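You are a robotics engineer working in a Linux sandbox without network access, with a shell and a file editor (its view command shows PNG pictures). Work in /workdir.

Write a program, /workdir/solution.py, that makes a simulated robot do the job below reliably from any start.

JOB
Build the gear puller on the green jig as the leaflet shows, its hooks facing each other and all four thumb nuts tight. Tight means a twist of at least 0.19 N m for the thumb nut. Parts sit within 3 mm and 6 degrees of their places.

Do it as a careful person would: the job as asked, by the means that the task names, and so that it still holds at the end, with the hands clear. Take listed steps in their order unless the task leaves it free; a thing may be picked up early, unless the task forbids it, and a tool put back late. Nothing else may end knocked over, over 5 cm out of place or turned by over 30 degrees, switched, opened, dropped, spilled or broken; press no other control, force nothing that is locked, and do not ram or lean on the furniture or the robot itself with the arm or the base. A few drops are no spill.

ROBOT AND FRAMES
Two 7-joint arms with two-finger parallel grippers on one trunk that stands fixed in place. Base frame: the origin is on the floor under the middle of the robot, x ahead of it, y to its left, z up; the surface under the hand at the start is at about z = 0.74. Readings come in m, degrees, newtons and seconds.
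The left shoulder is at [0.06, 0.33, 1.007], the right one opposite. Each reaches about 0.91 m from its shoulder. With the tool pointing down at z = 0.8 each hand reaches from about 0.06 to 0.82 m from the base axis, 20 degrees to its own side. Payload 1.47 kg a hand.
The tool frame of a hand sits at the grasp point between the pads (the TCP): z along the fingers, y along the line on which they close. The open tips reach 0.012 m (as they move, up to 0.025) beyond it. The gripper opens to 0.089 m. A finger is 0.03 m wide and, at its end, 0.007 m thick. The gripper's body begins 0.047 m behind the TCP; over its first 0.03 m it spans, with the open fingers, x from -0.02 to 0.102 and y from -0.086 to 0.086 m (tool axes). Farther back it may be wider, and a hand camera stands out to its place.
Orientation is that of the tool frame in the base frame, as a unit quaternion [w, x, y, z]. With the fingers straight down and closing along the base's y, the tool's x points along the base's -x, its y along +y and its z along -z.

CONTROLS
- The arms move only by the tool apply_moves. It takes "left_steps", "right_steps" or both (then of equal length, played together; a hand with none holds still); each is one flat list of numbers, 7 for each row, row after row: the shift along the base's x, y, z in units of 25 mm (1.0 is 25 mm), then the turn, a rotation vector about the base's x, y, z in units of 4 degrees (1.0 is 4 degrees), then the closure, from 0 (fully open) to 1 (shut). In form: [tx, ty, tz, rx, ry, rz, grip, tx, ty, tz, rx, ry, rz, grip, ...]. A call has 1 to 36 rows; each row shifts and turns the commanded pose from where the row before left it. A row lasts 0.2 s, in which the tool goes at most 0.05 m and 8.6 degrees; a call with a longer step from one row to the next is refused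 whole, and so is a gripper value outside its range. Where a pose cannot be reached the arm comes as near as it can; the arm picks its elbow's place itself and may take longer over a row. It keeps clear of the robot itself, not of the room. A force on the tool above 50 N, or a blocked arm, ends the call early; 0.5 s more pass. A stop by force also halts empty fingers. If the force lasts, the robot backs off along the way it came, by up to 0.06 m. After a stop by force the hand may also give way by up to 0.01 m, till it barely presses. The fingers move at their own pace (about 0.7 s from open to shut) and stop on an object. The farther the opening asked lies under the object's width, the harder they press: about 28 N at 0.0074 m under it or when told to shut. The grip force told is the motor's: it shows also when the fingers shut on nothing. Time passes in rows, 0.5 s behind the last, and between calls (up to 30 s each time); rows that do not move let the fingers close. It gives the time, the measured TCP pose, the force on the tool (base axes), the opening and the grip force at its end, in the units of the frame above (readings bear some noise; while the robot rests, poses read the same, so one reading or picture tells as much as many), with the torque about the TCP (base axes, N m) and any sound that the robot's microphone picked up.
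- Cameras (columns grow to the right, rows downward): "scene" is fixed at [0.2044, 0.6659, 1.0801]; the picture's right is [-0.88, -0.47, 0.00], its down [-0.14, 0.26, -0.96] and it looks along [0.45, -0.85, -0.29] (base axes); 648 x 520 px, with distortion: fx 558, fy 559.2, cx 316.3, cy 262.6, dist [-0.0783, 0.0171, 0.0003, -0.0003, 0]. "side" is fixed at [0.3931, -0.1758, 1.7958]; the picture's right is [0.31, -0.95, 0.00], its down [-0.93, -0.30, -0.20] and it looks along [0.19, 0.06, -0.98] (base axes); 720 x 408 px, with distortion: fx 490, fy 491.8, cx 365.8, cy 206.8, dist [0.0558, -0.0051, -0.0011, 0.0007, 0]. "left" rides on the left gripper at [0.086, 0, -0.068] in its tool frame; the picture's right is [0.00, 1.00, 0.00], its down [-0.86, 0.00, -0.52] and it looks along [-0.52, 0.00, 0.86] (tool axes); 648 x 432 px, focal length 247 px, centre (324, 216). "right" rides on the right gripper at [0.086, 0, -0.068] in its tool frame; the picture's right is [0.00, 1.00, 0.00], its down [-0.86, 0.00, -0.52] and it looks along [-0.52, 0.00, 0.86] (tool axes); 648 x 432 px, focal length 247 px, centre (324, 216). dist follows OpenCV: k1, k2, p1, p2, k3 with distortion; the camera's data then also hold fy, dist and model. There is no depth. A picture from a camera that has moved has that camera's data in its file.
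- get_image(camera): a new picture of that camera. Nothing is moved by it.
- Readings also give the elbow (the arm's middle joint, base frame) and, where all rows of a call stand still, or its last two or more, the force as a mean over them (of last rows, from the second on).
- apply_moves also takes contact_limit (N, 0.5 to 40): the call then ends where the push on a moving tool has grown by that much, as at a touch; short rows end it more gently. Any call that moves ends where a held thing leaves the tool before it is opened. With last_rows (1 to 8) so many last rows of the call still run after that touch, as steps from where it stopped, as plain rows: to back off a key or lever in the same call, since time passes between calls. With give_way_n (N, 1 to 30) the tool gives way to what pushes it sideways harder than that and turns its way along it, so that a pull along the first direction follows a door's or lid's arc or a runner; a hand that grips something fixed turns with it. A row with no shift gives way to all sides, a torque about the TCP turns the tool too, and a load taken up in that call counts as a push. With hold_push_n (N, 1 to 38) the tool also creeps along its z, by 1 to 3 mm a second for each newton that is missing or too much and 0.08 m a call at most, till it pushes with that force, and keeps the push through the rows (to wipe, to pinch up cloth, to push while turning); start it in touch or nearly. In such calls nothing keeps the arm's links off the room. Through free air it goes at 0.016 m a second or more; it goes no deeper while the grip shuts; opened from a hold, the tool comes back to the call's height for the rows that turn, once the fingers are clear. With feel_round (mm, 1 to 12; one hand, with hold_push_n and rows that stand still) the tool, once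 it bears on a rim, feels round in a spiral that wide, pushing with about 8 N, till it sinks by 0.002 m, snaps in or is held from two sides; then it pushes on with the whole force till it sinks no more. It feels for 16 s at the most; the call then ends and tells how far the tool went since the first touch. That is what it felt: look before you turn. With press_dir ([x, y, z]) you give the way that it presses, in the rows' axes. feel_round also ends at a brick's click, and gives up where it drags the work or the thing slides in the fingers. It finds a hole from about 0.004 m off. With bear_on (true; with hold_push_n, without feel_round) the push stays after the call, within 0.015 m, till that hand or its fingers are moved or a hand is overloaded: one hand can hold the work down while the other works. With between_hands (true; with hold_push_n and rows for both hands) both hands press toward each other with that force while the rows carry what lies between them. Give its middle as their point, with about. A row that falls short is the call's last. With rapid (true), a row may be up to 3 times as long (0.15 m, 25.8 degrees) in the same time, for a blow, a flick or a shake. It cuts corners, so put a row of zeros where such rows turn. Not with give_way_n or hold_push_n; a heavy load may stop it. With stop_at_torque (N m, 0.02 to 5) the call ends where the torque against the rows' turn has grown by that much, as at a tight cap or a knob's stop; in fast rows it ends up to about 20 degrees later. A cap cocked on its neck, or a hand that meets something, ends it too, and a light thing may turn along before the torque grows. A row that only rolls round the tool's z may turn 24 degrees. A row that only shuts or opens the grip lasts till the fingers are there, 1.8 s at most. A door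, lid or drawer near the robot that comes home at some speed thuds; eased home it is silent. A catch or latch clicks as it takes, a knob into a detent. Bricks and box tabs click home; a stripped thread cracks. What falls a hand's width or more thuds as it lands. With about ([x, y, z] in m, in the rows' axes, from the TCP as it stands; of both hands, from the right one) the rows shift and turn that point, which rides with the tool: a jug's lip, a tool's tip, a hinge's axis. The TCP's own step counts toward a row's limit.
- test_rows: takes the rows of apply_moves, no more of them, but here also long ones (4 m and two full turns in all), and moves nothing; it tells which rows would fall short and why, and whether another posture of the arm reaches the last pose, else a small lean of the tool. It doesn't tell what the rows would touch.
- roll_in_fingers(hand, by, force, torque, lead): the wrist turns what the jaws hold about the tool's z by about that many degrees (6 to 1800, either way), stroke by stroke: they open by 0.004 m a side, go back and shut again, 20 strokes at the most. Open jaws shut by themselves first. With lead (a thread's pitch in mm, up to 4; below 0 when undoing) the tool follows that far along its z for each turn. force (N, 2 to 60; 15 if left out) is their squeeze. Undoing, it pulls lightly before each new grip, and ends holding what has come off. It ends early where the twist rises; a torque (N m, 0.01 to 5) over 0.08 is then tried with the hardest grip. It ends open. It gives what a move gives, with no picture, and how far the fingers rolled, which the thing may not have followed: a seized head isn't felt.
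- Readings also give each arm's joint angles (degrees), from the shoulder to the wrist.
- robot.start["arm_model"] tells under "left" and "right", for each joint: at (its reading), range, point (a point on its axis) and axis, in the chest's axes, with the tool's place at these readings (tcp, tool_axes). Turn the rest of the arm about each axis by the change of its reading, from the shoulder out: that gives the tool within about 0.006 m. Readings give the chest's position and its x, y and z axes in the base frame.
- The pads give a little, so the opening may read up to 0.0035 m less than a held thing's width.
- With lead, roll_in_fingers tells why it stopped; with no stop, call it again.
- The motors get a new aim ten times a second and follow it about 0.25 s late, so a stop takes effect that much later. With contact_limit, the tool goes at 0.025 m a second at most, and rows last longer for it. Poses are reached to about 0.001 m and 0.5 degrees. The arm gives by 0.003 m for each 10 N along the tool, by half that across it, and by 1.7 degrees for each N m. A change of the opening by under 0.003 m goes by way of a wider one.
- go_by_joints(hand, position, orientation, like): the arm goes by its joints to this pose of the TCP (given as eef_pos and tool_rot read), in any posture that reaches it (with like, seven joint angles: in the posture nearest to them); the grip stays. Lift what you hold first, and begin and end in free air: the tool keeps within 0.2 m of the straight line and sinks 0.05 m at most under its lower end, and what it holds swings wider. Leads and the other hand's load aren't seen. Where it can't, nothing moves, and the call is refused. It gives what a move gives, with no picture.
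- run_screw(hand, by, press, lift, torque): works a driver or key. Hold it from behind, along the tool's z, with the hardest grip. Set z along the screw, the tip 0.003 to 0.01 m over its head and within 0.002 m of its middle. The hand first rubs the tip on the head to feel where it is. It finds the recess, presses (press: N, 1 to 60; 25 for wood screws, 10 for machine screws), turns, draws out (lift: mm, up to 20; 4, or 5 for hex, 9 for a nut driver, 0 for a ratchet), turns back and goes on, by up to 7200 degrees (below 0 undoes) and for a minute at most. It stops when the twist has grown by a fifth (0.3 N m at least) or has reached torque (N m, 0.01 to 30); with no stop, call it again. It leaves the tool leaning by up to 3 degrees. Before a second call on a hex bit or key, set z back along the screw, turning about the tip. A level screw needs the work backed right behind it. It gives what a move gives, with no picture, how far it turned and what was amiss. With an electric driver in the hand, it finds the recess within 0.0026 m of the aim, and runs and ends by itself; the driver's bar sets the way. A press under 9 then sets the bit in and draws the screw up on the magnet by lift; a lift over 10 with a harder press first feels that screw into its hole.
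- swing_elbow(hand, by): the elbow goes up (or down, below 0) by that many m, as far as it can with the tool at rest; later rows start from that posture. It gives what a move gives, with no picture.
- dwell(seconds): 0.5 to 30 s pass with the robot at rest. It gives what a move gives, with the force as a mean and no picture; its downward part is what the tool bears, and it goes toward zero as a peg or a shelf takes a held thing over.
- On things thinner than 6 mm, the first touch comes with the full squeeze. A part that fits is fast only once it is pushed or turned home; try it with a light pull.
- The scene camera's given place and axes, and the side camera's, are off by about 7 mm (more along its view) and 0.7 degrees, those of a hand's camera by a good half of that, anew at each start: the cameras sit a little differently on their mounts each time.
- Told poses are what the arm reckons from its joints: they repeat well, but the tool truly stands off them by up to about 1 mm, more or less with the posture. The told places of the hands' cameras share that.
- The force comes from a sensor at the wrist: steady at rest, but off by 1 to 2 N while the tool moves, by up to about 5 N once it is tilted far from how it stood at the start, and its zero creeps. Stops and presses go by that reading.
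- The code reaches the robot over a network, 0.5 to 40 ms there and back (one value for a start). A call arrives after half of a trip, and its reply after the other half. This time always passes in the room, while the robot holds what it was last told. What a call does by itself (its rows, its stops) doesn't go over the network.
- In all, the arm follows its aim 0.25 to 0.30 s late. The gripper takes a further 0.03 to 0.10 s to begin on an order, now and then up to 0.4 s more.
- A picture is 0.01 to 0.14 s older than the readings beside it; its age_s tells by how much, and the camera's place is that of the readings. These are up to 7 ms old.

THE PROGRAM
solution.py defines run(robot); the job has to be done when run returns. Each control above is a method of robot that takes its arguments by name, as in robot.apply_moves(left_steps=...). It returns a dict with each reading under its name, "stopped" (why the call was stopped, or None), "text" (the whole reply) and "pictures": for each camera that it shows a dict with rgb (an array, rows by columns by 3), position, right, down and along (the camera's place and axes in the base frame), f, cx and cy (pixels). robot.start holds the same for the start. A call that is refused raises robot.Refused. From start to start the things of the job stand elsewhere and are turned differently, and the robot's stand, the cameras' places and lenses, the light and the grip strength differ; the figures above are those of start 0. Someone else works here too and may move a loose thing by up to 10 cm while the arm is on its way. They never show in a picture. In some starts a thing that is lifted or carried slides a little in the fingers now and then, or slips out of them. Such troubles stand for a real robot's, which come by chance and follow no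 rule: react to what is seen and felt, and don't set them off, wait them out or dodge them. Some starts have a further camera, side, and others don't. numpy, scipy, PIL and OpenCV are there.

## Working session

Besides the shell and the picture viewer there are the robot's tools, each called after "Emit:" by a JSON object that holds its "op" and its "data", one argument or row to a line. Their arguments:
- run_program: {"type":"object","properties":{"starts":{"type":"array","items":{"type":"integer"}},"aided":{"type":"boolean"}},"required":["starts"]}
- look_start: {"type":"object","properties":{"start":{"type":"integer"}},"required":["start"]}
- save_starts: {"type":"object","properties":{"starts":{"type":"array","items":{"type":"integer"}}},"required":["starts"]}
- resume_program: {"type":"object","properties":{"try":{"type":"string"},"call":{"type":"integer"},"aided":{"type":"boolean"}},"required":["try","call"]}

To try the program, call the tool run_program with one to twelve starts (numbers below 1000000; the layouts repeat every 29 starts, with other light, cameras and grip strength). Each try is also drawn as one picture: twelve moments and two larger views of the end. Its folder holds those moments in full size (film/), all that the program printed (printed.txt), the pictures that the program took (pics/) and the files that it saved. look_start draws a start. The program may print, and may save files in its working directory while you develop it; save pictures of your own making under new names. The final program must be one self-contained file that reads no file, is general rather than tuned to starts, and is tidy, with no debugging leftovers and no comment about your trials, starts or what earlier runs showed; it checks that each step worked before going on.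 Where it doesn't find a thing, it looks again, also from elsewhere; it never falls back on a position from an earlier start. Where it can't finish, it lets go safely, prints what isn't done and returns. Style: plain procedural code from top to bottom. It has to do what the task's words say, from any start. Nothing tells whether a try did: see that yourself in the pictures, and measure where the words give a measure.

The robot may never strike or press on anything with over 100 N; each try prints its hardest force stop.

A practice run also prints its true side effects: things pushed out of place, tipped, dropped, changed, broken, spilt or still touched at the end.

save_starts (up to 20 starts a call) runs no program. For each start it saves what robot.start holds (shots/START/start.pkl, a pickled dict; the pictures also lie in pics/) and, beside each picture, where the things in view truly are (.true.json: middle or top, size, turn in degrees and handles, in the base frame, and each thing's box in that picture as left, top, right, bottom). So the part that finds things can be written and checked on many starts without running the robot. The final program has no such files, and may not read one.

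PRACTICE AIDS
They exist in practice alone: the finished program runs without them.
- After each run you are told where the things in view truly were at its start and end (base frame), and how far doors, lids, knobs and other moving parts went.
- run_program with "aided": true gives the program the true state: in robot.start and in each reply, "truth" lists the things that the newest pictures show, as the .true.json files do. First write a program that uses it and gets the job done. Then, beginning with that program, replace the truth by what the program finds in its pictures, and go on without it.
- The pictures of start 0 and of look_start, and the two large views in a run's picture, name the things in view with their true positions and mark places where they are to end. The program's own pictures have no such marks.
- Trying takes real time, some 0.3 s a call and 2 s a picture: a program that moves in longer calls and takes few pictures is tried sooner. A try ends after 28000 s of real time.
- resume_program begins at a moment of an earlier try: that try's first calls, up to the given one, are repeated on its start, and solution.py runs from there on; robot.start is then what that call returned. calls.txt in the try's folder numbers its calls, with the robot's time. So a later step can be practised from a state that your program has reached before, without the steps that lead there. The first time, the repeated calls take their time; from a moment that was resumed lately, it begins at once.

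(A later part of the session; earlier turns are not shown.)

View /workdir/pics/m.png

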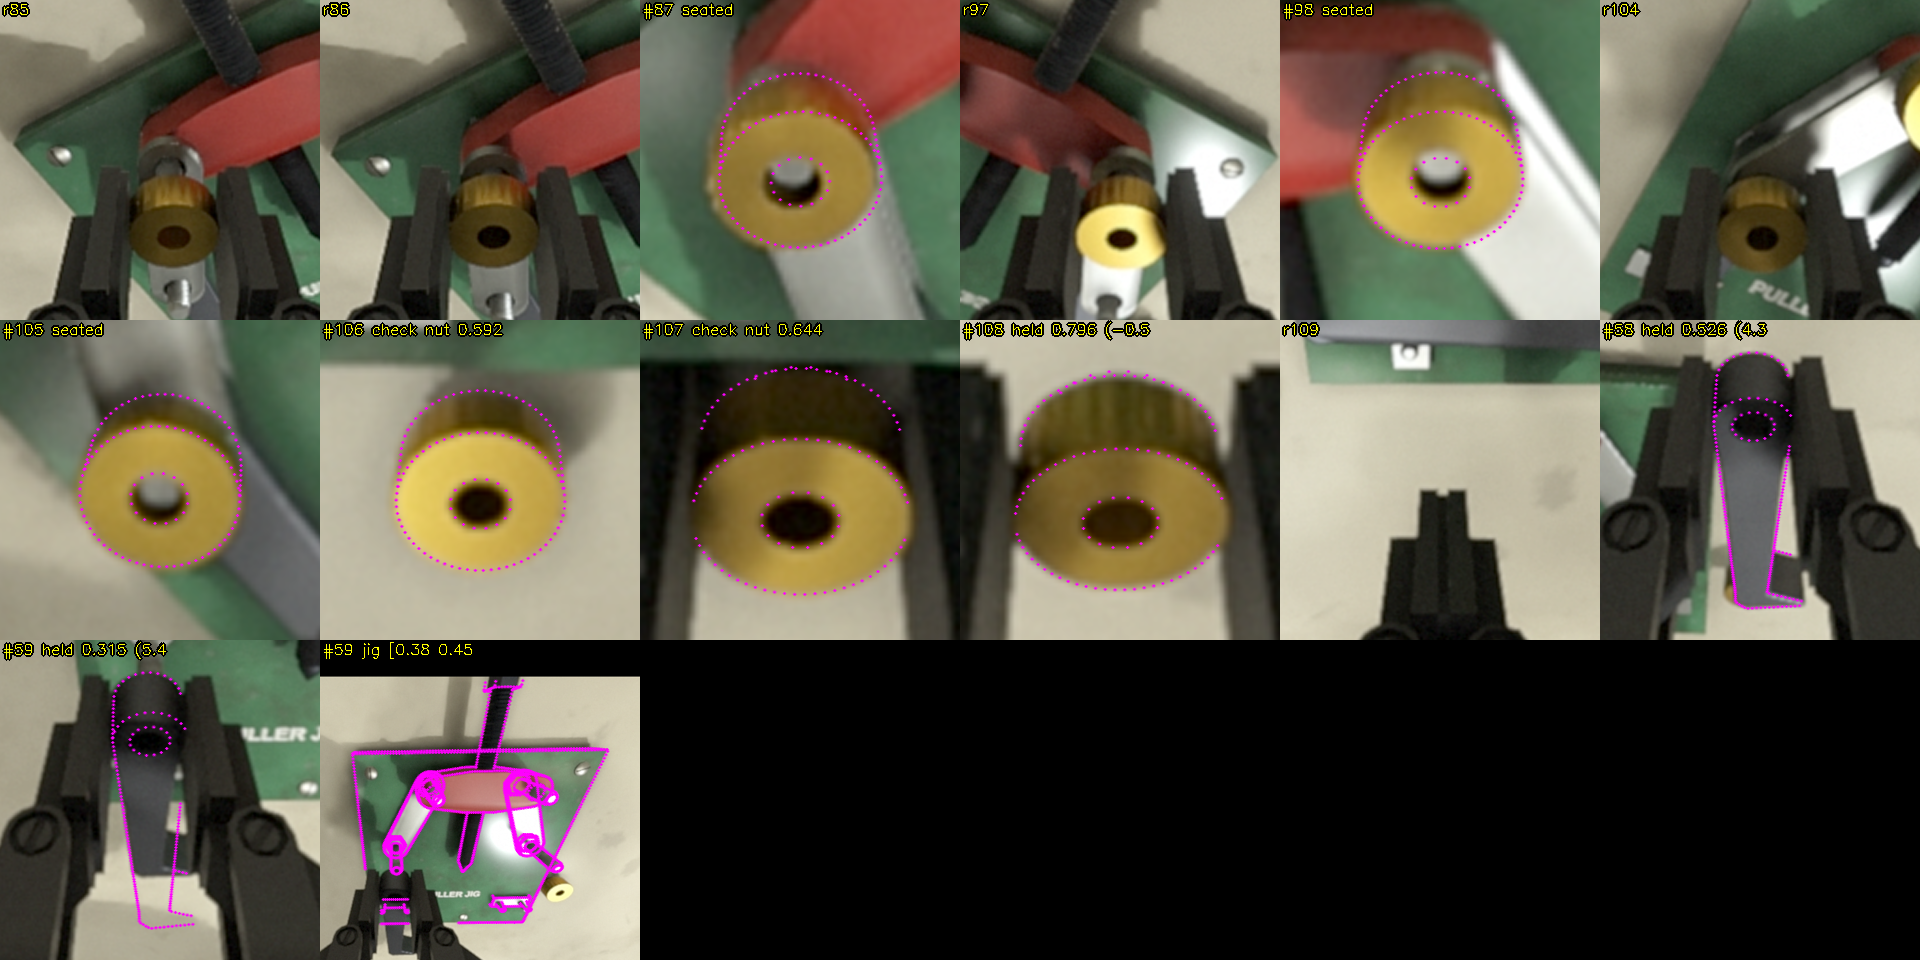

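```bash
cd /workdir && ls -la . src runs && wc -l src/*
```

```text
.:
total 160
drwxr-xr-x  7 agent agent  4096 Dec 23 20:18 .
drwxr-xr-x 22 root  root   4096 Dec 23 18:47 ..
-rw-r--r--  1 agent agent   329 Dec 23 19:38 build.py
-rw-r--r--  1 agent agent  5707 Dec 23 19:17 dev1.py
-rw-r--r--  1 agent agent  1846 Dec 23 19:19 dev2.py
-rw-r--r--  1 agent agent  2220 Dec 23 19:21 dev3.py
-rw-r--r--  1 agent agent  1121 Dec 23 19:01 geo.py
-rw-r--r--  1 agent agent   654 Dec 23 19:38 jigs.pkl
-rw-r--r--  1 agent agent   506 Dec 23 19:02 kin0.py
-rw-r--r--  1 agent agent   229 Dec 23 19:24 layouts.py
-rw-r--r--  1 agent agent  2611 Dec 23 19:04 lib0.py
-rwxr-xr-x  1 agent agent   213 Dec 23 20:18 logv.sh
-rw-r--r--  1 agent agent   671 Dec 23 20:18 look.py
-rw-r--r--  1 agent agent  2789 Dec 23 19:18 mounts.pkl
-rw-r--r--  1 agent agent  3276 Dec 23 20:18 off.py
drwxr-xr-x  2 agent agent  4096 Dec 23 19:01 pics
-rw-r--r--  1 agent agent  2003 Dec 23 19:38 plansim.py
drwxr-xr-x 15 agent agent  4096 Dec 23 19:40 runs
drwxr-xr-x 31 agent agent  4096 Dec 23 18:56 shots
-rw-r--r--  1 agent agent   649 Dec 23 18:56 show_truth.py
-rw-r--r--  1 agent agent 59014 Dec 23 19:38 solution.py
drwxr-xr-x  2 agent agent  4096 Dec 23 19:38 src
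drwxr-xr-x  3 agent agent  4096 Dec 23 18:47 start0
-rw-r--r--  1 agent agent   654 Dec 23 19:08 view.py

runs:
total 60
drwxr-xr-x 15 agent agent 4096 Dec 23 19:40 .
drwxr-xr-x  7 agent agent 4096 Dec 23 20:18 ..
drwxr-xr-x  4 agent agent 4096 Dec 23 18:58 003_start0
drwxr-xr-x  4 agent agent 4096 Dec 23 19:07 004_start0
drwxr-xr-x  4 agent agent 4096 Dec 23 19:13 005_start0
drwxr-xr-x  4 agent agent 4096 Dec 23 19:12 005_start1
drwxr-xr-x  4 agent agent 4096 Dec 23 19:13 005_start13
drwxr-xr-x  4 agent agent 4096 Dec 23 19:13 005_start14
drwxr-xr-x  4 agent agent 4096 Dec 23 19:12 005_start16
drwxr-xr-x  4 agent agent 4096 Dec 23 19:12 005_start25
drwxr-xr-x  4 agent agent 4096 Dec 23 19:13 005_start3
drwxr-xr-x  4 agent agent 4096 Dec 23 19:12 005_start9
drwxr-xr-x  4 agent agent 4096 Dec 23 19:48 006_start1
drwxr-xr-x  4 agent agent 4096 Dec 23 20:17 006_start12
drwxr-xr-x  4 agent agent 4096 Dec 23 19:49 006_start22

src:
total 84
drwxr-xr-x 2 agent agent  4096 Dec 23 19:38 .
drwxr-xr-x 7 agent agent  4096 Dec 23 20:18 ..
-rw-r--r-- 1 agent agent  4124 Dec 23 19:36 a_geometry.py
-rw-r--r-- 1 agent agent  3797 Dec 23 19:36 b_shapes.py
-rw-r--r-- 1 agent agent  5271 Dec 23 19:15 c_fit.py
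-rw-r--r-- 1 agent agent 12547 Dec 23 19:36 d_find.py
-rw-r--r-- 1 agent agent  7603 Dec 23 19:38 e_arm.py
-rw-r--r-- 1 agent agent 10015 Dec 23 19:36 f_plan.py
-rw-r--r-- 1 agent agent 14173 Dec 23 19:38 g_steps.py
-rw-r--r-- 1 agent agent  1484 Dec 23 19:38 z_debug.py
  123 src/a_geometry.py
   75 src/b_shapes.py
   94 src/c_fit.py
  233 src/d_find.py
  172 src/e_arm.py
  183 src/f_plan.py
  297 src/g_steps.py
   21 src/z_debug.py
 1198 total
```

```bash
cd /workdir && cat src/a_geometry.py src/b_shapes.py src/c_fit.py
```

```text
from functools import lru_cache
from itertools import product

import cv2
import numpy as np
from scipy import fft
from scipy.spatial import ConvexHull
from scipy.spatial.transform import Rotation

MM = 0.001
UP = np.array([0.0, 0.0, 1.0])


# ---------------------------------------------------------------- poses (4 x 4 matrices)

def pose(at=(0, 0, 0), turn=(0, 0, 0)):
    """A pose from a place and a rotation vector in degrees."""
    out = np.eye(4)
    out[:3, :3] = cv2.Rodrigues(np.radians(np.array(turn, float)))[0]
    out[:3, 3] = at
    return out


def flat(x, y, z, yaw=0.0):
    return pose((x, y, z), (0, 0, yaw))


def inverse(frame):
    out = np.eye(4)
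    out[:3, :3] = frame[:3, :3].T
    out[:3, 3] = -frame[:3, :3].T @ frame[:3, 3]
    return out


def apply(frame, points):
    return np.asarray(points) @ frame[:3, :3].T + frame[:3, 3]


def shifted(frame, by):
    out = frame.copy()
    out[:3, 3] += by
    return out


def turn_between(start, end):
    """The rotation vector (degrees, outer axes) that turns one pose into another."""
    return Rotation.from_matrix(end[:3, :3] @ start[:3, :3].T).as_rotvec(degrees=True)


def azimuth(vector):
    return np.degrees(np.arctan2(vector[1], vector[0]))


def wrapped(angle, period=360):
    return (angle + period / 2) % period - period / 2


def length(vector):
    return np.linalg.norm(vector)


def unit(vector):
    return vector / np.linalg.norm(vector, axis=-1, keepdims=True)


def raised(frame, by):
    return shifted(frame, UP * by)


# ---------------------------------------------------------------- shapes, given in mm

def arc(radius, x=0.0, y=0.0, count=24, start=0.0, span=None):
    steps = np.arange(count) * (360 / count if span is None else span / (count - 1))
    angles = np.radians(start + steps)
    return np.column_stack([x + radius * np.cos(angles), y + radius * np.sin(angles)])


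def oblong(x0, x1, y0, y1):
    return np.array([[x0, y0], [x1, y0], [x1, y1], [x0, y1]], float)


def at_height(outline, z):
    return np.column_stack([outline, np.full(len(outline), z)])


def prism(outline, z0, z1):
    return np.vstack([at_height(outline, z0), at_height(outline, z1)])


def solid_shape(pieces):
    """Convex pieces as their faces' planes and their corners."""
    planes = [np.unique(ConvexHull(piece).equations.round(5), axis=0) * [1, 1, 1, MM] for piece in pieces]
    return {"solids": planes, "pieces": [piece * MM for piece in pieces], "corners": np.vstack(pieces) * MM}


def make_shape(pieces, holes=(), spacing=1.5):
    """Convex pieces and the rims of holes, as solids and as points along their edges.

    Each edge point has its direction and the normals of the two faces that meet there.
    """
    edges, shape = [], solid_shape(pieces)
    for number, piece in enumerate(pieces):
        hull = ConvexHull(piece)
        for face, (corners, beside) in enumerate(zip(hull.simplices, hull.neighbors)):
            for k, other in enumerate(beside):
                first, second = hull.equations[face, :3], hull.equations[other, :3]
                if other > face and first @ second < 0.9999:
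                    edges.append((piece[corners[k - 1]], piece[corners[k - 2]], first, second, number))
    for outline, z, normal in holes:
        rim = at_height(outline, z)
        for a, b in zip(rim, np.roll(rim, -1, axis=0)):
            edges.append((a, b, normal * UP, unit(np.cross(UP, b - a)), -1))
    rows = []
    for a, b, first, second, number in edges:
        count = max(1, round(length(b - a) / spacing))
        for share in (np.arange(count) + 0.5) / count:
            rows.append([*(a + share * (b - a)), *unit(b - a), *first, *second, length(b - a) / count, number])
    rows = np.array(rows)
    for number, solid in enumerate(shape["solids"]):
        covered = (rows[:, :3] * MM @ solid[:, :3].T + solid[:, 3]).max(axis=1) < 0.1 * MM
        rows = rows[~covered | (rows[:, 13] == number) | (rows[:, 13] < 0)]
    return {"points": rows[:, :3] * MM, "along": rows[:, 3:6], "first": rows[:, 6:9], "second": rows[:, 9:12],
            "weight": rows[:, 12] / spacing, **shape}


# ---------------------------------------------------------------- the parts, the jig and the gripper

TABLE = 0.74
JIG_TOP = 0.752
FAR_POCKET, NEAR_POCKET = np.array([64.5, 32.0]), np.array([15.0, 56.0])
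BOLT_HEAD, BOLT_LENGTH, STRAP_THICK, LEG_THICK, NUT_HEIGHT = 5.3, 39.3, 4.0, 16.0, 15.0
RAIL_TOP = 0.755
LEAFLET_WIDTH, LEAFLET_SLOPE = 0.43, 2.7
THREAD_PITCH = 1.25


def across_x(radius, x, z):
    return np.column_stack([np.full(16, x), arc(radius, count=16) + [0, z]])


def leg_shape(hook):
    """A leg with its eye at the origin, its shank along -x and its hook towards hook * y."""
    shank = np.vstack([arc(9.3, count=17, start=-100, span=200), [[-12, 8.1], [-85, 5.3], [-85, -5.3], [-12, -8.1]]])
    foot = np.array([[-85, 5.3], [-92.2, 19.3], [-94.6, 19.0], [-96.6, -1.8], [-91.6, -5.4], [-85, -5.3]])
    return make_shape([prism(outline * [1, hook], 0.4, 15.5) for outline in (shank, foot)], [(arc(5.1, count=16), 16, 1)])


def jig_shape():
    pieces, holes = [prism(oblong(-86, 86, -84, 84), -12, 0)], []
    for side in (1, -1):
        pieces.append(prism(oblong(-56, -44, side * 40, side * 76), 0, 4))
        for y in (45.7, 70.3):
            pieces.append(np.vstack([at_height(arc(3, -50, side * y, 12), 4), at_height(arc(2, -50, side * y, 12), 14)]))
        for x, y in (FAR_POCKET, NEAR_POCKET):
            holes.append((arc(8.78, x, side * y, 6, 30), 0, 1))
    return make_shape(pieces, holes, 2.0)


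STRAP_OUTLINE = np.vstack([arc(10, 27.5, 0, 13, -90, 180), arc(10, -27.5, 0, 13, 90, 180)])
YOKE_OUTLINE = np.vstack([arc(9.8, 0, 32, 13, 5, 170), [[-13, 9.5], [-13, -9.5]],
                          arc(9.8, 0, -32, 13, 185, 170), [[13, -9.5], [13, 9.5]]])
SHAPES = {
    "bolt": make_shape([prism(arc(7.3, count=6), 0, BOLT_HEAD),
                        np.vstack([prism(arc(3.95, count=20), BOLT_HEAD, 37.3), at_height(arc(2.95, count=20), BOLT_LENGTH)])]),
    "nut": make_shape([prism(arc(11.5, count=32), 3.9, NUT_HEIGHT), prism(arc(8.6), 0, 3.9)],
                      [(arc(4.2, count=16), NUT_HEIGHT, 1)]),
    "strap": make_shape([prism(STRAP_OUTLINE, 0.5, 3.5)], [(arc(4.9, x, 0, 16), 3.5, 1) for x in (27.5, -27.5)]),
    "yoke": make_shape([prism(YOKE_OUTLINE, 0.4, 15.5),
                        np.vstack([across_x(0.5, -68, 8), across_x(5.2, -58, 8), across_x(5.2, 52.2, 8)]),
                        prism(oblong(52.2, 65.7, -6.6, 6.6), 1.4, 14.6)],
                       [(arc(5.1, 0, y, 16), 16, 1) for y in (32, -32)]),
    "left leg": leg_shape(-1),
    "right leg": leg_shape(1),
    "jig": jig_shape(),
    "rest": make_shape([prism(oblong(-100, 100, -25, 25), 0, 5)] + [prism(oblong(-100, 100, y, y + 8), 5, 14.4) for y in (-20, 12)]),
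}

MOUNT = pose((0.0862, 0, -0.0676))
MOUNT[:3, :3] = np.transpose([[0, 1, 0], [-0.85587, 0, -0.5172], [-0.5172, 0, 0.85587]])
WIDE_OPEN = 0.0889


def tip_reach(opening):
    """How far the fingertips reach beyond the TCP at this opening."""
    return np.sqrt(0.055 ** 2 - (opening / 2 - 0.009) ** 2) - 0.030


def finger_pieces(opening):
    """The fingers, their links and the palm as convex pieces, in mm in the tool's frame."""
    pad, tip = opening / 2 / MM, tip_reach(opening) / MM
    pieces = [prism(oblong(-38, 38, -60, 60), -140, -51)]
    for side in (1, -1):
        pieces.append(prism(oblong(-15.5, 15.5, side * pad, side * (pad + 7)), tip - 38, tip))
        pieces.append(prism(oblong(-8, 8, side * (pad + 1), side * (pad + 14.5)), tip - 42, tip - 14))
        pieces.append(np.vstack([at_height(oblong(-16, 16, side * (pad + 1), side * (pad + 15)), tip - 40),
                                 at_height(oblong(-16, 16, side * (pad + 3), side * (pad + 29)), tip - 58),
                                 at_height(oblong(-20, 20, side * 10, side * 58), -75)]))
    return pieces


# ---------------------------------------------------------------- fitting shapes to the edges in pictures

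def to_pixels(picture, points):
    """Pixels of points that are given in the camera's frame."""
    return points[..., :2] / np.maximum(points[..., 2:], MM) * picture["f"] + picture["centre"]


def hidden(points, eye, solids, margin):
    """Which points have one of the solids, grown by the margin, between them and the eye."""
    out = np.zeros(len(points), bool)
    for solid in solids:
        room = margin - points @ solid[:, :3].T - solid[:, 3]
        rate = (eye - points) @ solid[:, :3].T
        share = room / np.where(np.abs(rate) < 1e-9, 1e-9, rate)
        enter = np.where(rate <= -1e-9, share, 0).max(axis=1, initial=0)
        leave = np.where(rate > -1e-9, share, 1).min(axis=1, initial=1)
        out |= enter < leave
    return out


def visible_edges(picture, shape, frame, blockers):
    """The edge points that show when the shape has this pose in the camera's frame."""
    eye = inverse(frame)[:3, 3]
    sight = unit(eye - shape["points"])
    first, second = (sight * shape["first"]).sum(axis=1), (sight * shape["second"]).sum(axis=1)
    sharp = (shape["first"] * shape["second"]).sum(axis=1) < 0.6
    outline = first * second < 0
    shown = np.flatnonzero(outline | (sharp & (first > 0) & (second > 0)))
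    shown = shown[~hidden(shape["points"][shown], eye, shape["solids"], -0.3 * MM)]
    seen = apply(frame, shape["points"][shown])
    pixels = to_pixels(picture, seen)
    keep = ((pixels > 3) & (pixels < np.array(picture["rgb"].shape[1::-1]) - 4)).all(axis=1)
    for other, place in blockers:
        back = inverse(place)
        keep[keep] = ~hidden(apply(back, seen[keep]), back[:3, 3], other["solids"], 0.8 * MM)
    return shown[keep]


def find_edges(picture, shape, frame, shown, span):
    """Looks across each shown edge point for steps in colour, up to span pixels off."""
    points = shape["points"][shown]
    pixels = to_pixels(picture, apply(frame, points))
    run = to_pixels(picture, apply(frame, points + MM * shape["along"][shown])) - pixels
    along = unit(run + 1e-9)
    across = along[:, ::-1] * [1, -1]
    offsets = np.arange(-span - 1.5, span + 1.6, 0.5)
    grid = pixels[:, None] + offsets[:, None] * across[:, None]
    colour = sum(cv2.remap(picture["smooth"], (grid + side * along[:, None]).astype(np.float32), None,
                           cv2.INTER_CUBIC, borderMode=cv2.BORDER_REPLICATE) for side in (-0.8, 0, 0.8)) / 3
    step = np.linalg.norm(colour[:, 2:] - colour[:, :-2], axis=2)
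    left, middle, right = step[:, :-2], step[:, 1:-1], step[:, 2:]
    peak = (middle > left) & (middle >= right)
    where = offsets[2:-2] + 0.25 * (right - left) / np.maximum(2 * middle - left - right, 1e-6)
    contrast = middle / (colour[:, 2:-2].mean(axis=2) + 40)
    strength = np.where(peak, contrast ** 2 / (contrast ** 2 + 0.1 ** 2), 0)
    weight = shape["weight"][shown] * np.minimum(np.linalg.norm(run, axis=1), 2.0)
    return pixels, across, np.where(peak, where, 0), strength, weight


def fit(terms, spread, spans=(4, 2, 1.5)):
    """Finds the values that lay shapes on their edges in pictures.

    A term is (picture, shape, function from the values to the pose in the camera's frame, blockers).
    The values start at zero and are expected within spread. Gives the values, the share of each
    term's edges that was found, and the values' standard errors.
    """
    spread = np.array(spread, float)
    values, nudges = np.zeros(len(spread)), np.diag(spread) * 0.01
    for span in spans:
        slopes, offers, strengths, weights, owners = [], [], [], [], []
        for number, (picture, shape, frame_of, blockers) in enumerate(terms):
            frame = frame_of(values)
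            shown = visible_edges(picture, shape, frame, blockers)
            if len(shown):
                pixels, across, where, strength, weight = find_edges(picture, shape, frame, shown, span)
                moved = [to_pixels(picture, apply(frame_of(values + n), shape["points"][shown])) for n in nudges]
                slopes.append(((np.array(moved) - pixels) * across).sum(axis=2).T * 100)
                offers.append(where), strengths.append(strength), weights.append(weight)
                owners.append(np.full(len(shown), number))
        if not slopes:
            return values, np.zeros(len(terms)), spread
        slope, offer, strength, weight, owner = map(np.concatenate, (slopes, offers, strengths, weights, owners))
        change, rows = np.zeros(len(spread)), np.arange(len(slope))
        for width in np.geomspace(span * 0.6, max(0.5, span * 0.25), 5):
            support = strength * np.exp(-0.5 * ((offer - (slope @ change)[:, None]) / width) ** 2)
            best = support.argmax(axis=1)
            trust = support[rows, best] * weight
            normal = slope.T @ (slope * trust[:, None]) + np.eye(len(spread)) * 2
            change = np.linalg.solve(normal, slope.T @ (offer[rows, best] * trust) - 2 * values / spread)
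        values = values + change * spread
    found = np.bincount(owner, trust, len(terms)) / np.maximum(np.bincount(owner, weight, len(terms)), 1e-6)
    return values, found, np.sqrt(2 * np.diag(np.linalg.inv(normal))) * spread
```

```bash
cd /workdir && cat src/d_find.py src/e_arm.py
```

```text
# ---------------------------------------------------------------- finding things in the hands' pictures

FINGER_LINES = [((15.48, 46.2, 9.95), (15.48, 50.3, 9.95), 6), ((15.48, 51.7, 8.45), (15.48, 51.7, -6), 16),
                ((7.48, 58.68, -9), (7.48, 58.68, -27), 20), ((12, 44.72, 10.89), (-11, 44.72, 10.89), 20),
                ((-14.86, 44.72, 6), (-14.86, 44.72, -22), 30), ((6.48, 66, -34.2), (6.48, 78, -46.19), 30)]
CELL = 1.5 * MM


def loop(outline):
    return np.vstack([outline, outline[:1]])


def leg_way(hook):
    outline = np.vstack([arc(9.3, count=13, start=-90, span=180), [[-85, 5.3], [-92.2, 19.3], [-94.6, 19.0], [-96.6, -1.8],
                                                                   [-91.6, -5.4], [-85, -5.3]]])
    return {"rest": flat(0.044, 0, 0), "yaws": range(0, 360, 4),
            "outlines": [(15.5, loop(shape * [1, hook] + [44, 0])) for shape in (outline, arc(4.8))]}


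# How each kind of thing stands: its pose over a point of the floor, its outlines at their heights, its possible turns.
STANDING = {
    "bolt": {"rest": np.eye(4), "yaws": [0], "also": (0, 20, 40), "shank": True,
             "outlines": [(4, loop(arc(7))), (39, loop(arc(3.4)))]},
    "nut": {"rest": np.eye(4), "yaws": [0], "outlines": [(15, loop(arc(11.5))), (15, loop(arc(4.2))), (15, loop(arc(4.2)))]},
    "strap": {"rest": np.eye(4), "yaws": range(0, 180, 5),
              "outlines": [(3, loop(outline)) for outline in (STRAP_OUTLINE, arc(4.7, 27.5), arc(4.7, -27.5))]},
    "yoke": {"rest": np.eye(4), "yaws": range(0, 180, 4), "also": (0, 180),
             "outlines": [(15.5, loop(outline)) for outline in (YOKE_OUTLINE, arc(4.8, 0, 32), arc(4.8, 0, -32))]
             + [(8, np.array([[x * 15, y], [x * 55, y]])) for x in (1, -1) for y in (5.2, -5.2)]},
    "left leg": leg_way(-1),
    "right leg": leg_way(1),
    "jig": {"rest": flat(0, 0, JIG_TOP - TABLE), "yaws": range(-42, 43, 3),
            "outlines": [(12, loop(oblong(-86, 86, -84, 84)))]},
}
SKIN = {"bolt": at_height(arc(1.5, count=6), 38), "nut": at_height(arc(8, count=12), 15),
        "strap": at_height(oblong(-15, 15, -4, 4), 4), "yoke": at_height(oblong(-6, 6, -18, 18), 16),
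        "left leg": at_height(oblong(-70, -20, -2, 2), 16), "right leg": at_height(oblong(-70, -20, -2, 2), 16),
        "jig": at_height(arc(78, count=12), 0)}


def finger_edges():
    """The outlines of the wide open fingers, as a shape."""
    points, along = [], []
    for start, end, count in FINGER_LINES:
        for mirror in np.array([[1, 1, 1], [1, -1, 1]]):
            points += list(np.linspace(start * mirror, end * mirror, 2 * count + 1)[1::2])
            along += [unit((end * mirror - start * mirror))] * count
    facing = np.tile([1.0, 0, 0], (len(points), 1))
    return {"points": np.array(points) * MM, "along": np.array(along), "first": facing, "second": -facing,
            "weight": np.ones(len(points)), "solids": []}


def camera_mount(pictures):
    """Where the camera sits on its hand, from the open fingers in its pictures."""
    stack = np.array([picture["smooth"] for picture in pictures])
    mount, edges = MOUNT, finger_edges()
    for blend, spans in ((stack.max(axis=0), (30, 24, 16, 10, 6, 4)), (stack.mean(axis=0), (3, 2, 1.5))):
        term = ({**pictures[0], "smooth": blend}, edges, lambda v: inverse(mount @ pose(v[:3], v[3:])), [])
        values, found, _ = fit([term], [6 * MM] * 3 + [0.5] * 3, spans)
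        mount = mount @ pose(values[:3], values[3:])
    return mount, found[0]


def set_mount(picture, mount):
    """Gives a picture its camera's pose, and marks what the fingers cover."""
    pieces = finger_pieces(picture["opening"])
    clear = np.ones(picture["rgb"].shape[:2], np.float32)
    for piece in pieces:
        corners = np.clip(to_pixels(picture, apply(inverse(mount), piece * MM)), -9999, 9999)
        cv2.fillConvexPoly(clear, cv2.convexHull(corners.astype(np.int32)), 0)
    picture.update(mount=mount, view=inverse(picture["tool"] @ mount), fingers=(solid_shape(pieces), inverse(mount)),
                   clear=cv2.erode(clear, np.ones((7, 7)), borderValue=0))


def grid(window):
    """The x and y of the cells in a window (x0, x1, y0, y1), rows along x."""
    return np.meshgrid(np.arange(window[0], window[1], CELL), np.arange(window[2], window[3], CELL), indexing="ij")


def from_above(picture, image, window, z):
    """An image in the picture's pixels, laid out on the window's cells at height z."""
    lens = np.array([[picture["f"], 0, picture["centre"][0]], [0, picture["f"], picture["centre"][1]], [0, 0, 1]])
    warp = lens @ picture["view"][:3] @ [[0, CELL, window[0]], [CELL, 0, window[2]], [0, 0, z], [0, 0, 1]]
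    return cv2.warpPerspective(image, warp, grid(window)[0].shape[::-1], flags=cv2.INTER_LINEAR | cv2.WARP_INVERSE_MAP)


def slants(picture, window, z):
    """For each cell, how far it lies aside of the camera for each metre below it, as x + iy."""
    (x, y), eye = grid(window), inverse(picture["view"])[:3, 3]
    return ((x - eye[0] + 1j * (y - eye[1])) / (eye[2] - z) + 1e-9).astype(np.complex64)


def view_trust(picture, window, z):
    slant, along = slants(picture, window, z), picture["view"][2, :3]
    ahead = slant.real * along[0] + slant.imag * along[1] > along[2]
    return from_above(picture, picture["clear"], window, z) * ahead / (1 + np.abs(slant) ** 4)


def edges_of(image, rows_first, contrast):
    """Edges as complex numbers: the size is the strength, the angle twice the direction."""
    down, right = cv2.Scharr(image, -1, 0, 1) / 16, cv2.Scharr(image, -1, 1, 0) / 16
    edge = ((down + 1j * right if rows_first else right + 1j * down) ** 2).mean(axis=2)
    return -edge / (np.abs(edge) + contrast ** 2)


def edge_field(pictures, window, z):
    """The edges that lie at height z, as all the pictures show them together."""
    total, weight = 0, 0.1
    for picture in pictures:
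        trust = view_trust(picture, window, z)
        total += trust * edges_of(from_above(picture, np.log(picture["smooth"] + 25), window, z), True, 0.15)
        weight += trust
    return total / weight


def shank_field(pictures, window, floor):
    """How well the two sides of an upright bolt show over each cell."""
    total, weight = 0, 0.1
    for picture in pictures:
        plumb, (v, u) = to_pixels(picture, -picture["view"][:3, 2]), np.indices(picture["clear"].shape)
        ray = np.exp(-2j * np.arctan2(v - plumb[1], u - plumb[0]))
        upright = (edges_of(np.log(picture["smooth"] + 25), False, 0.1) * ray).real.astype(np.float32)
        sides = sum(from_above(picture, upright, window, floor + z * MM) for z in range(8, 37, 4)) / 8
        slant, (rows, columns) = slants(picture, window, floor), np.indices(sides.shape, np.float32)
        aside = 1j * slant / np.abs(slant) * np.float32(MM / CELL)
        left, right = (cv2.remap(sides, columns + off * aside.imag, rows + off * aside.real, cv2.INTER_LINEAR) for off in (4, -4))
        trust = view_trust(picture, window, floor + 20 * MM) / (1 + (0.2 / np.maximum(np.abs(slant), 0.01)) ** 2)
        total += trust * (np.minimum(left, right) / 2 + (left + right) / 4)
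        weight += trust
    return total / weight


def match_outlines(fields, outlines, yaws):
    """Slides outlines, given as (height, points in mm), over the edge fields. Gives the best score and yaw per cell."""
    rows, columns = fields[outlines[0][0]].shape
    size = [fft.next_fast_len(cells + 150) for cells in (rows, columns)]
    spectra = {z: fft.fft2(field, size) for z, field in fields.items()}
    scores = []
    for yaw in yaws:
        patterns, count = {z: np.zeros(size, np.complex64) for z in fields}, 0
        for z, outline in outlines:
            corners = (outline @ [1, 1j]) * np.exp(1j * np.radians(yaw)) * MM / CELL
            way = np.r_[0, np.abs(np.diff(corners)).cumsum()]
            points = np.interp(np.linspace(0, way[-1], int(3 * way[-1]) + 2), way, corners)
            middles, steps = (points[1:] + points[:-1]) / 2, np.diff(points)
            cells = middles.real.round().astype(int), middles.imag.round().astype(int)
            np.add.at(patterns[z], cells, (steps / abs(steps)) ** 2)
            count += len(steps)
        total = sum(spectra[z] * fft.fft2(patterns[z]).conj() for z in fields)
        scores.append(fft.ifft2(total).real[:rows, :columns] / count)
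    return np.max(scores, axis=0), np.array(yaws)[np.argmax(scores, axis=0)]


def peaks(score, yaw, window, count, apart):
    """The best matches as (score, x, y, yaw), at least the given distance apart."""
    score, out = score.copy(), []
    for _ in range(count):
        row, column = np.unravel_index(score.argmax(), score.shape)
        out.append((score[row, column], window[0] + row * CELL, window[2] + column * CELL, yaw[row, column]))
        cv2.circle(score, (int(column), int(row)), int(apart / CELL), -1, -1)
    return out


def best_views(pictures, point, count=4):
    """The pictures that show this point, the nearest first."""
    views = []
    for picture in pictures:
        seen = apply(picture["view"], point)
        u, v = to_pixels(picture, seen).astype(int)
        if 0 <= v < len(picture["clear"]) and 0 <= u < len(picture["clear"].T) and picture["clear"][v, u]:
            views.append((length(seen), len(views), picture))
    return [picture for _, _, picture in sorted(views)[:count]]


def fit_resting(pictures, kind, place, spans=(4, 2, 1.5), others=()):
    """Slides and turns a thing about the upright until it lies on its edges. Gives its pose and the share found."""
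    middle = apply(place, SHAPES[kind]["corners"].mean(axis=0))

    def moved(values):
        return pose(middle) @ flat(values[0], values[1], 0, values[2]) @ pose(-middle) @ place

    terms = [(picture, SHAPES[kind], lambda v, view=picture["view"]: view @ moved(v),
              [picture["fingers"]] + [(shape, picture["view"] @ frame) for shape, frame in others])
             for picture in pictures]
    values, found, _ = fit(terms, [4 * MM, 4 * MM, 15 if kind == "bolt" else 5], spans)
    return moved(values), found.mean() if len(found) else 0.0


def colour_of(pictures, place, points):
    """The colour at these points of a thing, as a share of the table's colour."""
    shares = []
    for picture in pictures:
        pixels = to_pixels(picture, apply(picture["view"] @ place, points * MM)).astype(np.float32)[None]
        colour = cv2.remap(picture["smooth"], pixels, None, cv2.INTER_LINEAR, borderMode=cv2.BORDER_REPLICATE)[0]
        shares.append((np.median(colour, axis=0) + 3) / (np.median(picture["smooth"][:200:8, ::8], axis=(0, 1)) + 3))
    return np.median(shares, axis=0)


def colour_fits(kind, colour):
    red, green, blue = colour
    if kind == "nut":
        return blue < 0.6 * red and green > 0.55 * red
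    if kind == "yoke":
        return green < 0.6 * red
    return blue > 0.6 * red and (colour.mean() < 0.8 or "leg" not in kind)


def search(pictures, window, kind, way, floor, count):
    """Looks for a kind of thing that lies in the given way on a floor. Gives what may be one, the best first."""
    fields = {z: edge_field(pictures, window, floor + z * MM) for z in {z for z, _ in way["outlines"]}}
    score, yaw = match_outlines(fields, way["outlines"], way["yaws"])
    if way.get("shank"):
        score = np.sqrt(np.maximum(score, 0) * np.maximum(shank_field(pictures, window, floor), 0)) * 1.7
    out = []
    for match, x, y, angle in peaks(score, yaw, window, count, 15 * MM):
        views = best_views(pictures, (x, y, floor + 0.01))
        if views and match > 0.15:
            tries = [fit_resting(views, kind, flat(x, y, floor, angle + more) @ way["rest"]) for more in way.get("also", [0])]
            place, found = max(tries, key=lambda item: item[1])
            if kind == "jig" or colour_fits(kind, colour_of(views, place, SKIN[kind])):
                out.append({"kind": kind, "pose": place, "score": np.sqrt(match * found)})
    return sorted(out, key=lambda thing: -thing["score"])


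def leaflet_foot(pictures, jig):
    """The pose of the leaflet's foot: the long straight edge on the table behind the jig."""
    window = (jig[0, 3] + 0.14, jig[0, 3] + 0.36, jig[1, 3] - 0.42, jig[1, 3] + 0.42)
    line = np.array([[0, -LEAFLET_WIDTH / 2], [0, LEAFLET_WIDTH / 2]]) / MM
    score, yaws = match_outlines({0: edge_field(pictures, window, TABLE)}, [(0, line)], np.arange(-12, 12.1, 0.5))
    _, x, y, yaw = peaks(score, yaws, window, 1, CELL)[0]
    return flat(x, y, TABLE, yaw)


# ---------------------------------------------------------------- moving the arms

HANDS = ("right", "left")
SIDE = {"left": 1, "right": -1}
SHOULDER = {"left": np.array([0.06, 0.33, 1.007]), "right": np.array([0.06, -0.33, 1.007])}
UPPER_ARM, FOREARM, HAND_LENGTH, WRIST_OFFSET = 0.2977, 0.3512, 0.247, 0.076


def pointing(side, tilt=0.0, lean=0.0):
    """A tool that points down, its camera towards the azimuth side, its fingers tilted that way and leaning across."""
    return pose(turn=(0, 0, side)) @ pose(turn=(0, -tilt, 0)) @ pose(turn=(180 + lean, 0, 0))


def reach(hand, tools):
    """For tool poses: the arm's length that is to spare (m) and the roll of the wrist (degrees)."""
    way, x, z = tools[..., :3, 3] - SHOULDER[hand], tools[..., :3, 0], tools[..., :3, 2]
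    out = unit(way - (way * z).sum(axis=-1, keepdims=True) * z)
    spare = UPPER_ARM + FOREARM - np.linalg.norm(way - HAND_LENGTH * z - WRIST_OFFSET * out, axis=-1)
    return spare, np.degrees(np.arctan2((np.cross(out, x) * z).sum(axis=-1), (out * x).sum(axis=-1)))


def posture(hand, tool):
    """The joint angles that reach a pose with the elbow up and the hand in the plane of the arm."""
    way, z = tool[:3, 3] - SHOULDER[hand], tool[:3, 2]
    out = unit(way - (way @ z) * z)
    normal, wrist = np.cross(out, z), way - HAND_LENGTH * z - WRIST_OFFSET * out
    span = min(length(wrist), UPPER_ARM + FOREARM - 1e-6)
    rise = np.degrees(np.arccos((UPPER_ARM ** 2 + span ** 2 - FOREARM ** 2) / (2 * UPPER_ARM * span))) + 10.16
    fall = np.degrees(np.arccos((FOREARM ** 2 + span ** 2 - UPPER_ARM ** 2) / (2 * FOREARM * span))) + 12.75
    upper, fore = (apply(pose(turn=-angle * normal), unit(wrist)) for angle in (rise, -fall))
    axes = Rotation.from_matrix(np.column_stack([np.cross(normal, upper), normal, upper]))
    first, second, third = axes.as_euler("ZYZ", degrees=True)
    if abs(third) > 90:
        first, second, third = wrapped(first + 180), -second, wrapped(third + 180)
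    bend = np.degrees(np.arctan2(np.cross(fore, z) @ normal, fore @ z))
    sign = -SIDE[hand]
    return np.array([sign * first, second, sign * third, rise + fall, 0, bend, sign * reach(hand, tool)[1]])


def tool_of(job, hand):
    w, x, y, z = job["reading"][hand + "_tool_rot"]
    return pose(job["reading"][hand + "_eef_pos"], Rotation.from_quat([x, y, z, w]).as_rotvec(degrees=True))


def opening_of(job, hand):
    return job["reading"][hand + "_opening"]


def force_on(job, hand):
    return np.array(job["reading"][hand + "_force"])


def send(job, hand, rows, **options):
    """Plays rows of (shift in m, turn in degrees). Gives why the arm stopped early, or None."""
    for first in range(0, len(rows), 36):
        steps = [float(value) for shift, turn in rows[first:first + 36]
                 for value in (*shift / 0.025, *turn / 4, job["grip"][hand])]
        job["reading"] = job["robot"].apply_moves(**{hand + "_steps": steps}, **options)
        log_reply(job, hand, "rows %d %s" % (len(steps) // 7, options or ""))  #DBG
        if job["reading"]["stopped"]:
            return job["reading"]["stopped"]
    return None


def still(count):
    return [(np.zeros(3), np.zeros(3))] * count


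def way_between(hand, start, end, step):
    """Poses on the straight line to the end, turning the way that keeps the wrist within its range."""
    def split(tool):
        swing = Rotation.align_vectors([tool[:3, 2]], [-UP])[0].as_rotvec(degrees=True)
        side = azimuth(pose(turn=-swing)[:3, :3] @ tool[:3, 0])
        return np.r_[tool[:3, 3], swing, wrapped(side - azimuth(tool[:3, 3] - SHOULDER[hand]))]

    def join(values):
        return pose(values[:3], values[3:6]) @ pointing(values[6] + azimuth(values[:3] - SHOULDER[hand]))

    first, last = split(start), split(end)
    turning = length(last[3:6] - first[3:6]) + abs(last[6] - first[6]) + length(last[:3] - first[:3]) * 60
    count = int(max(length(last[:3] - first[:3]) / step, turning / 7)) + 1
    return [join(values) for values in np.linspace(first, last, count + 1)[1:]]


def move(job, hand, *targets, step=0.03, **options):
    poses = [tool_of(job, hand)]
    for target in targets:
        poses += way_between(hand, poses[-1], target, step)
    rows = [(b[:3, 3] - a[:3, 3], turn_between(a, b)) for a, b in zip(poses, poses[1:])]
    return send(job, hand, rows, **options)


def settle(job, hand, target):
    """Makes up for what the joints lag, until the tool stands on the target."""
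    for _ in range(4):
        tool = tool_of(job, hand)
        miss, turn = target[:3, 3] - tool[:3, 3], turn_between(tool, target)
        if length(miss) < 0.35 * MM and length(turn) < 0.5:
            break
        move(job, hand, target, step=0.005)


def set_opening(job, hand, opening):
    job["grip"][hand] = float(np.clip(1 - opening / WIDE_OPEN, 0, 1))


def work_fingers(job, hand, opening):
    set_opening(job, hand, opening)
    send(job, hand, still(1))


def straighten_arm(job, hand, tool):
    """Goes to a pose in free air by the joints, into the plain posture."""
    x, y, z, w = Rotation.from_matrix(tool[:3, :3]).as_quat()
    job["reading"] = job["robot"].go_by_joints(hand=hand, position=tool[:3, 3].tolist(), orientation=[w, x, y, z],
                                               like=posture(hand, tool).tolist())
    log_reply(job, hand, "joints")  #DBG


def parking(hand):
    return shifted(pointing(30 * SIDE[hand]), (0.36, 0.50 * SIDE[hand], 1.05))


def drawn_in(job, hand, tool, height):
    """The tool at this height, drawn towards its shoulder until it is in easy reach and clear of the leaflet."""
    tool = raised(tool, max(0.0, height - tool[2, 3]))
    back = unit((SHOULDER[hand] - tool[:3, 3]) * [1, 1, 0]) * 0.005
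    while reach(hand, tool)[0] < 0.004 or apply(inverse(job["leaflet"]) @ tool, CAMERA_POINTS)[:, 0].max() > 0.0:
        tool = shifted(tool, back)
    return tool


def crossing(job, hand, target, height):
    """The poses by which the tool goes up, over everything on the table, and to above the target."""
    start = tool_of(job, hand)
    if length((target - start)[:2, 3]) < 0.012 and length(turn_between(start, target)) < 12:
        return []
    ends = [raised(tool, np.clip(height - tool[2, 3], 0, 0.06)) for tool in (start, target)]
    return [ends[0], drawn_in(job, hand, start, height), drawn_in(job, hand, target, height), ends[1]]


def travel(job, hand, target):
    """Takes the empty hand to a pose, with the other hand out of the way."""
    for other in HANDS:
        if other != hand:
            park(job, other)
    way = crossing(job, hand, target, 0.89)
    if way:
        move(job, hand, *way[:3], step=0.045)
        angles = np.array(job["reading"][hand + "_joint angles"])
        if np.abs(angles - posture(hand, way[2])).max() > 15:
            straighten_arm(job, hand, way[2])
    move(job, hand, *way[3:], target)


def park(job, hand):
    if length((tool_of(job, hand) - parking(hand))[:3, 3]) > 0.02:
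        move(job, hand, *crossing(job, hand, parking(hand), 0.95)[:2], parking(hand), step=0.045)


def take_picture(job, hand):
    shot = job["robot"].get_image(camera=hand)
    job["truth"] = shot.get("truth")  #DBG
    shot = shot["pictures"][hand]
    picture = {"rgb": shot["rgb"], "smooth": cv2.GaussianBlur(shot["rgb"].astype(np.float32), (0, 0), 0.6),
               "f": shot["f"], "centre": np.array([shot["cx"], shot["cy"]]) - 0.5,
               "tool": tool_of(job, hand), "opening": opening_of(job, hand)}
    set_mount(picture, job["mount"][hand])
    log_picture(job, hand, picture)  #DBG
    return picture
```

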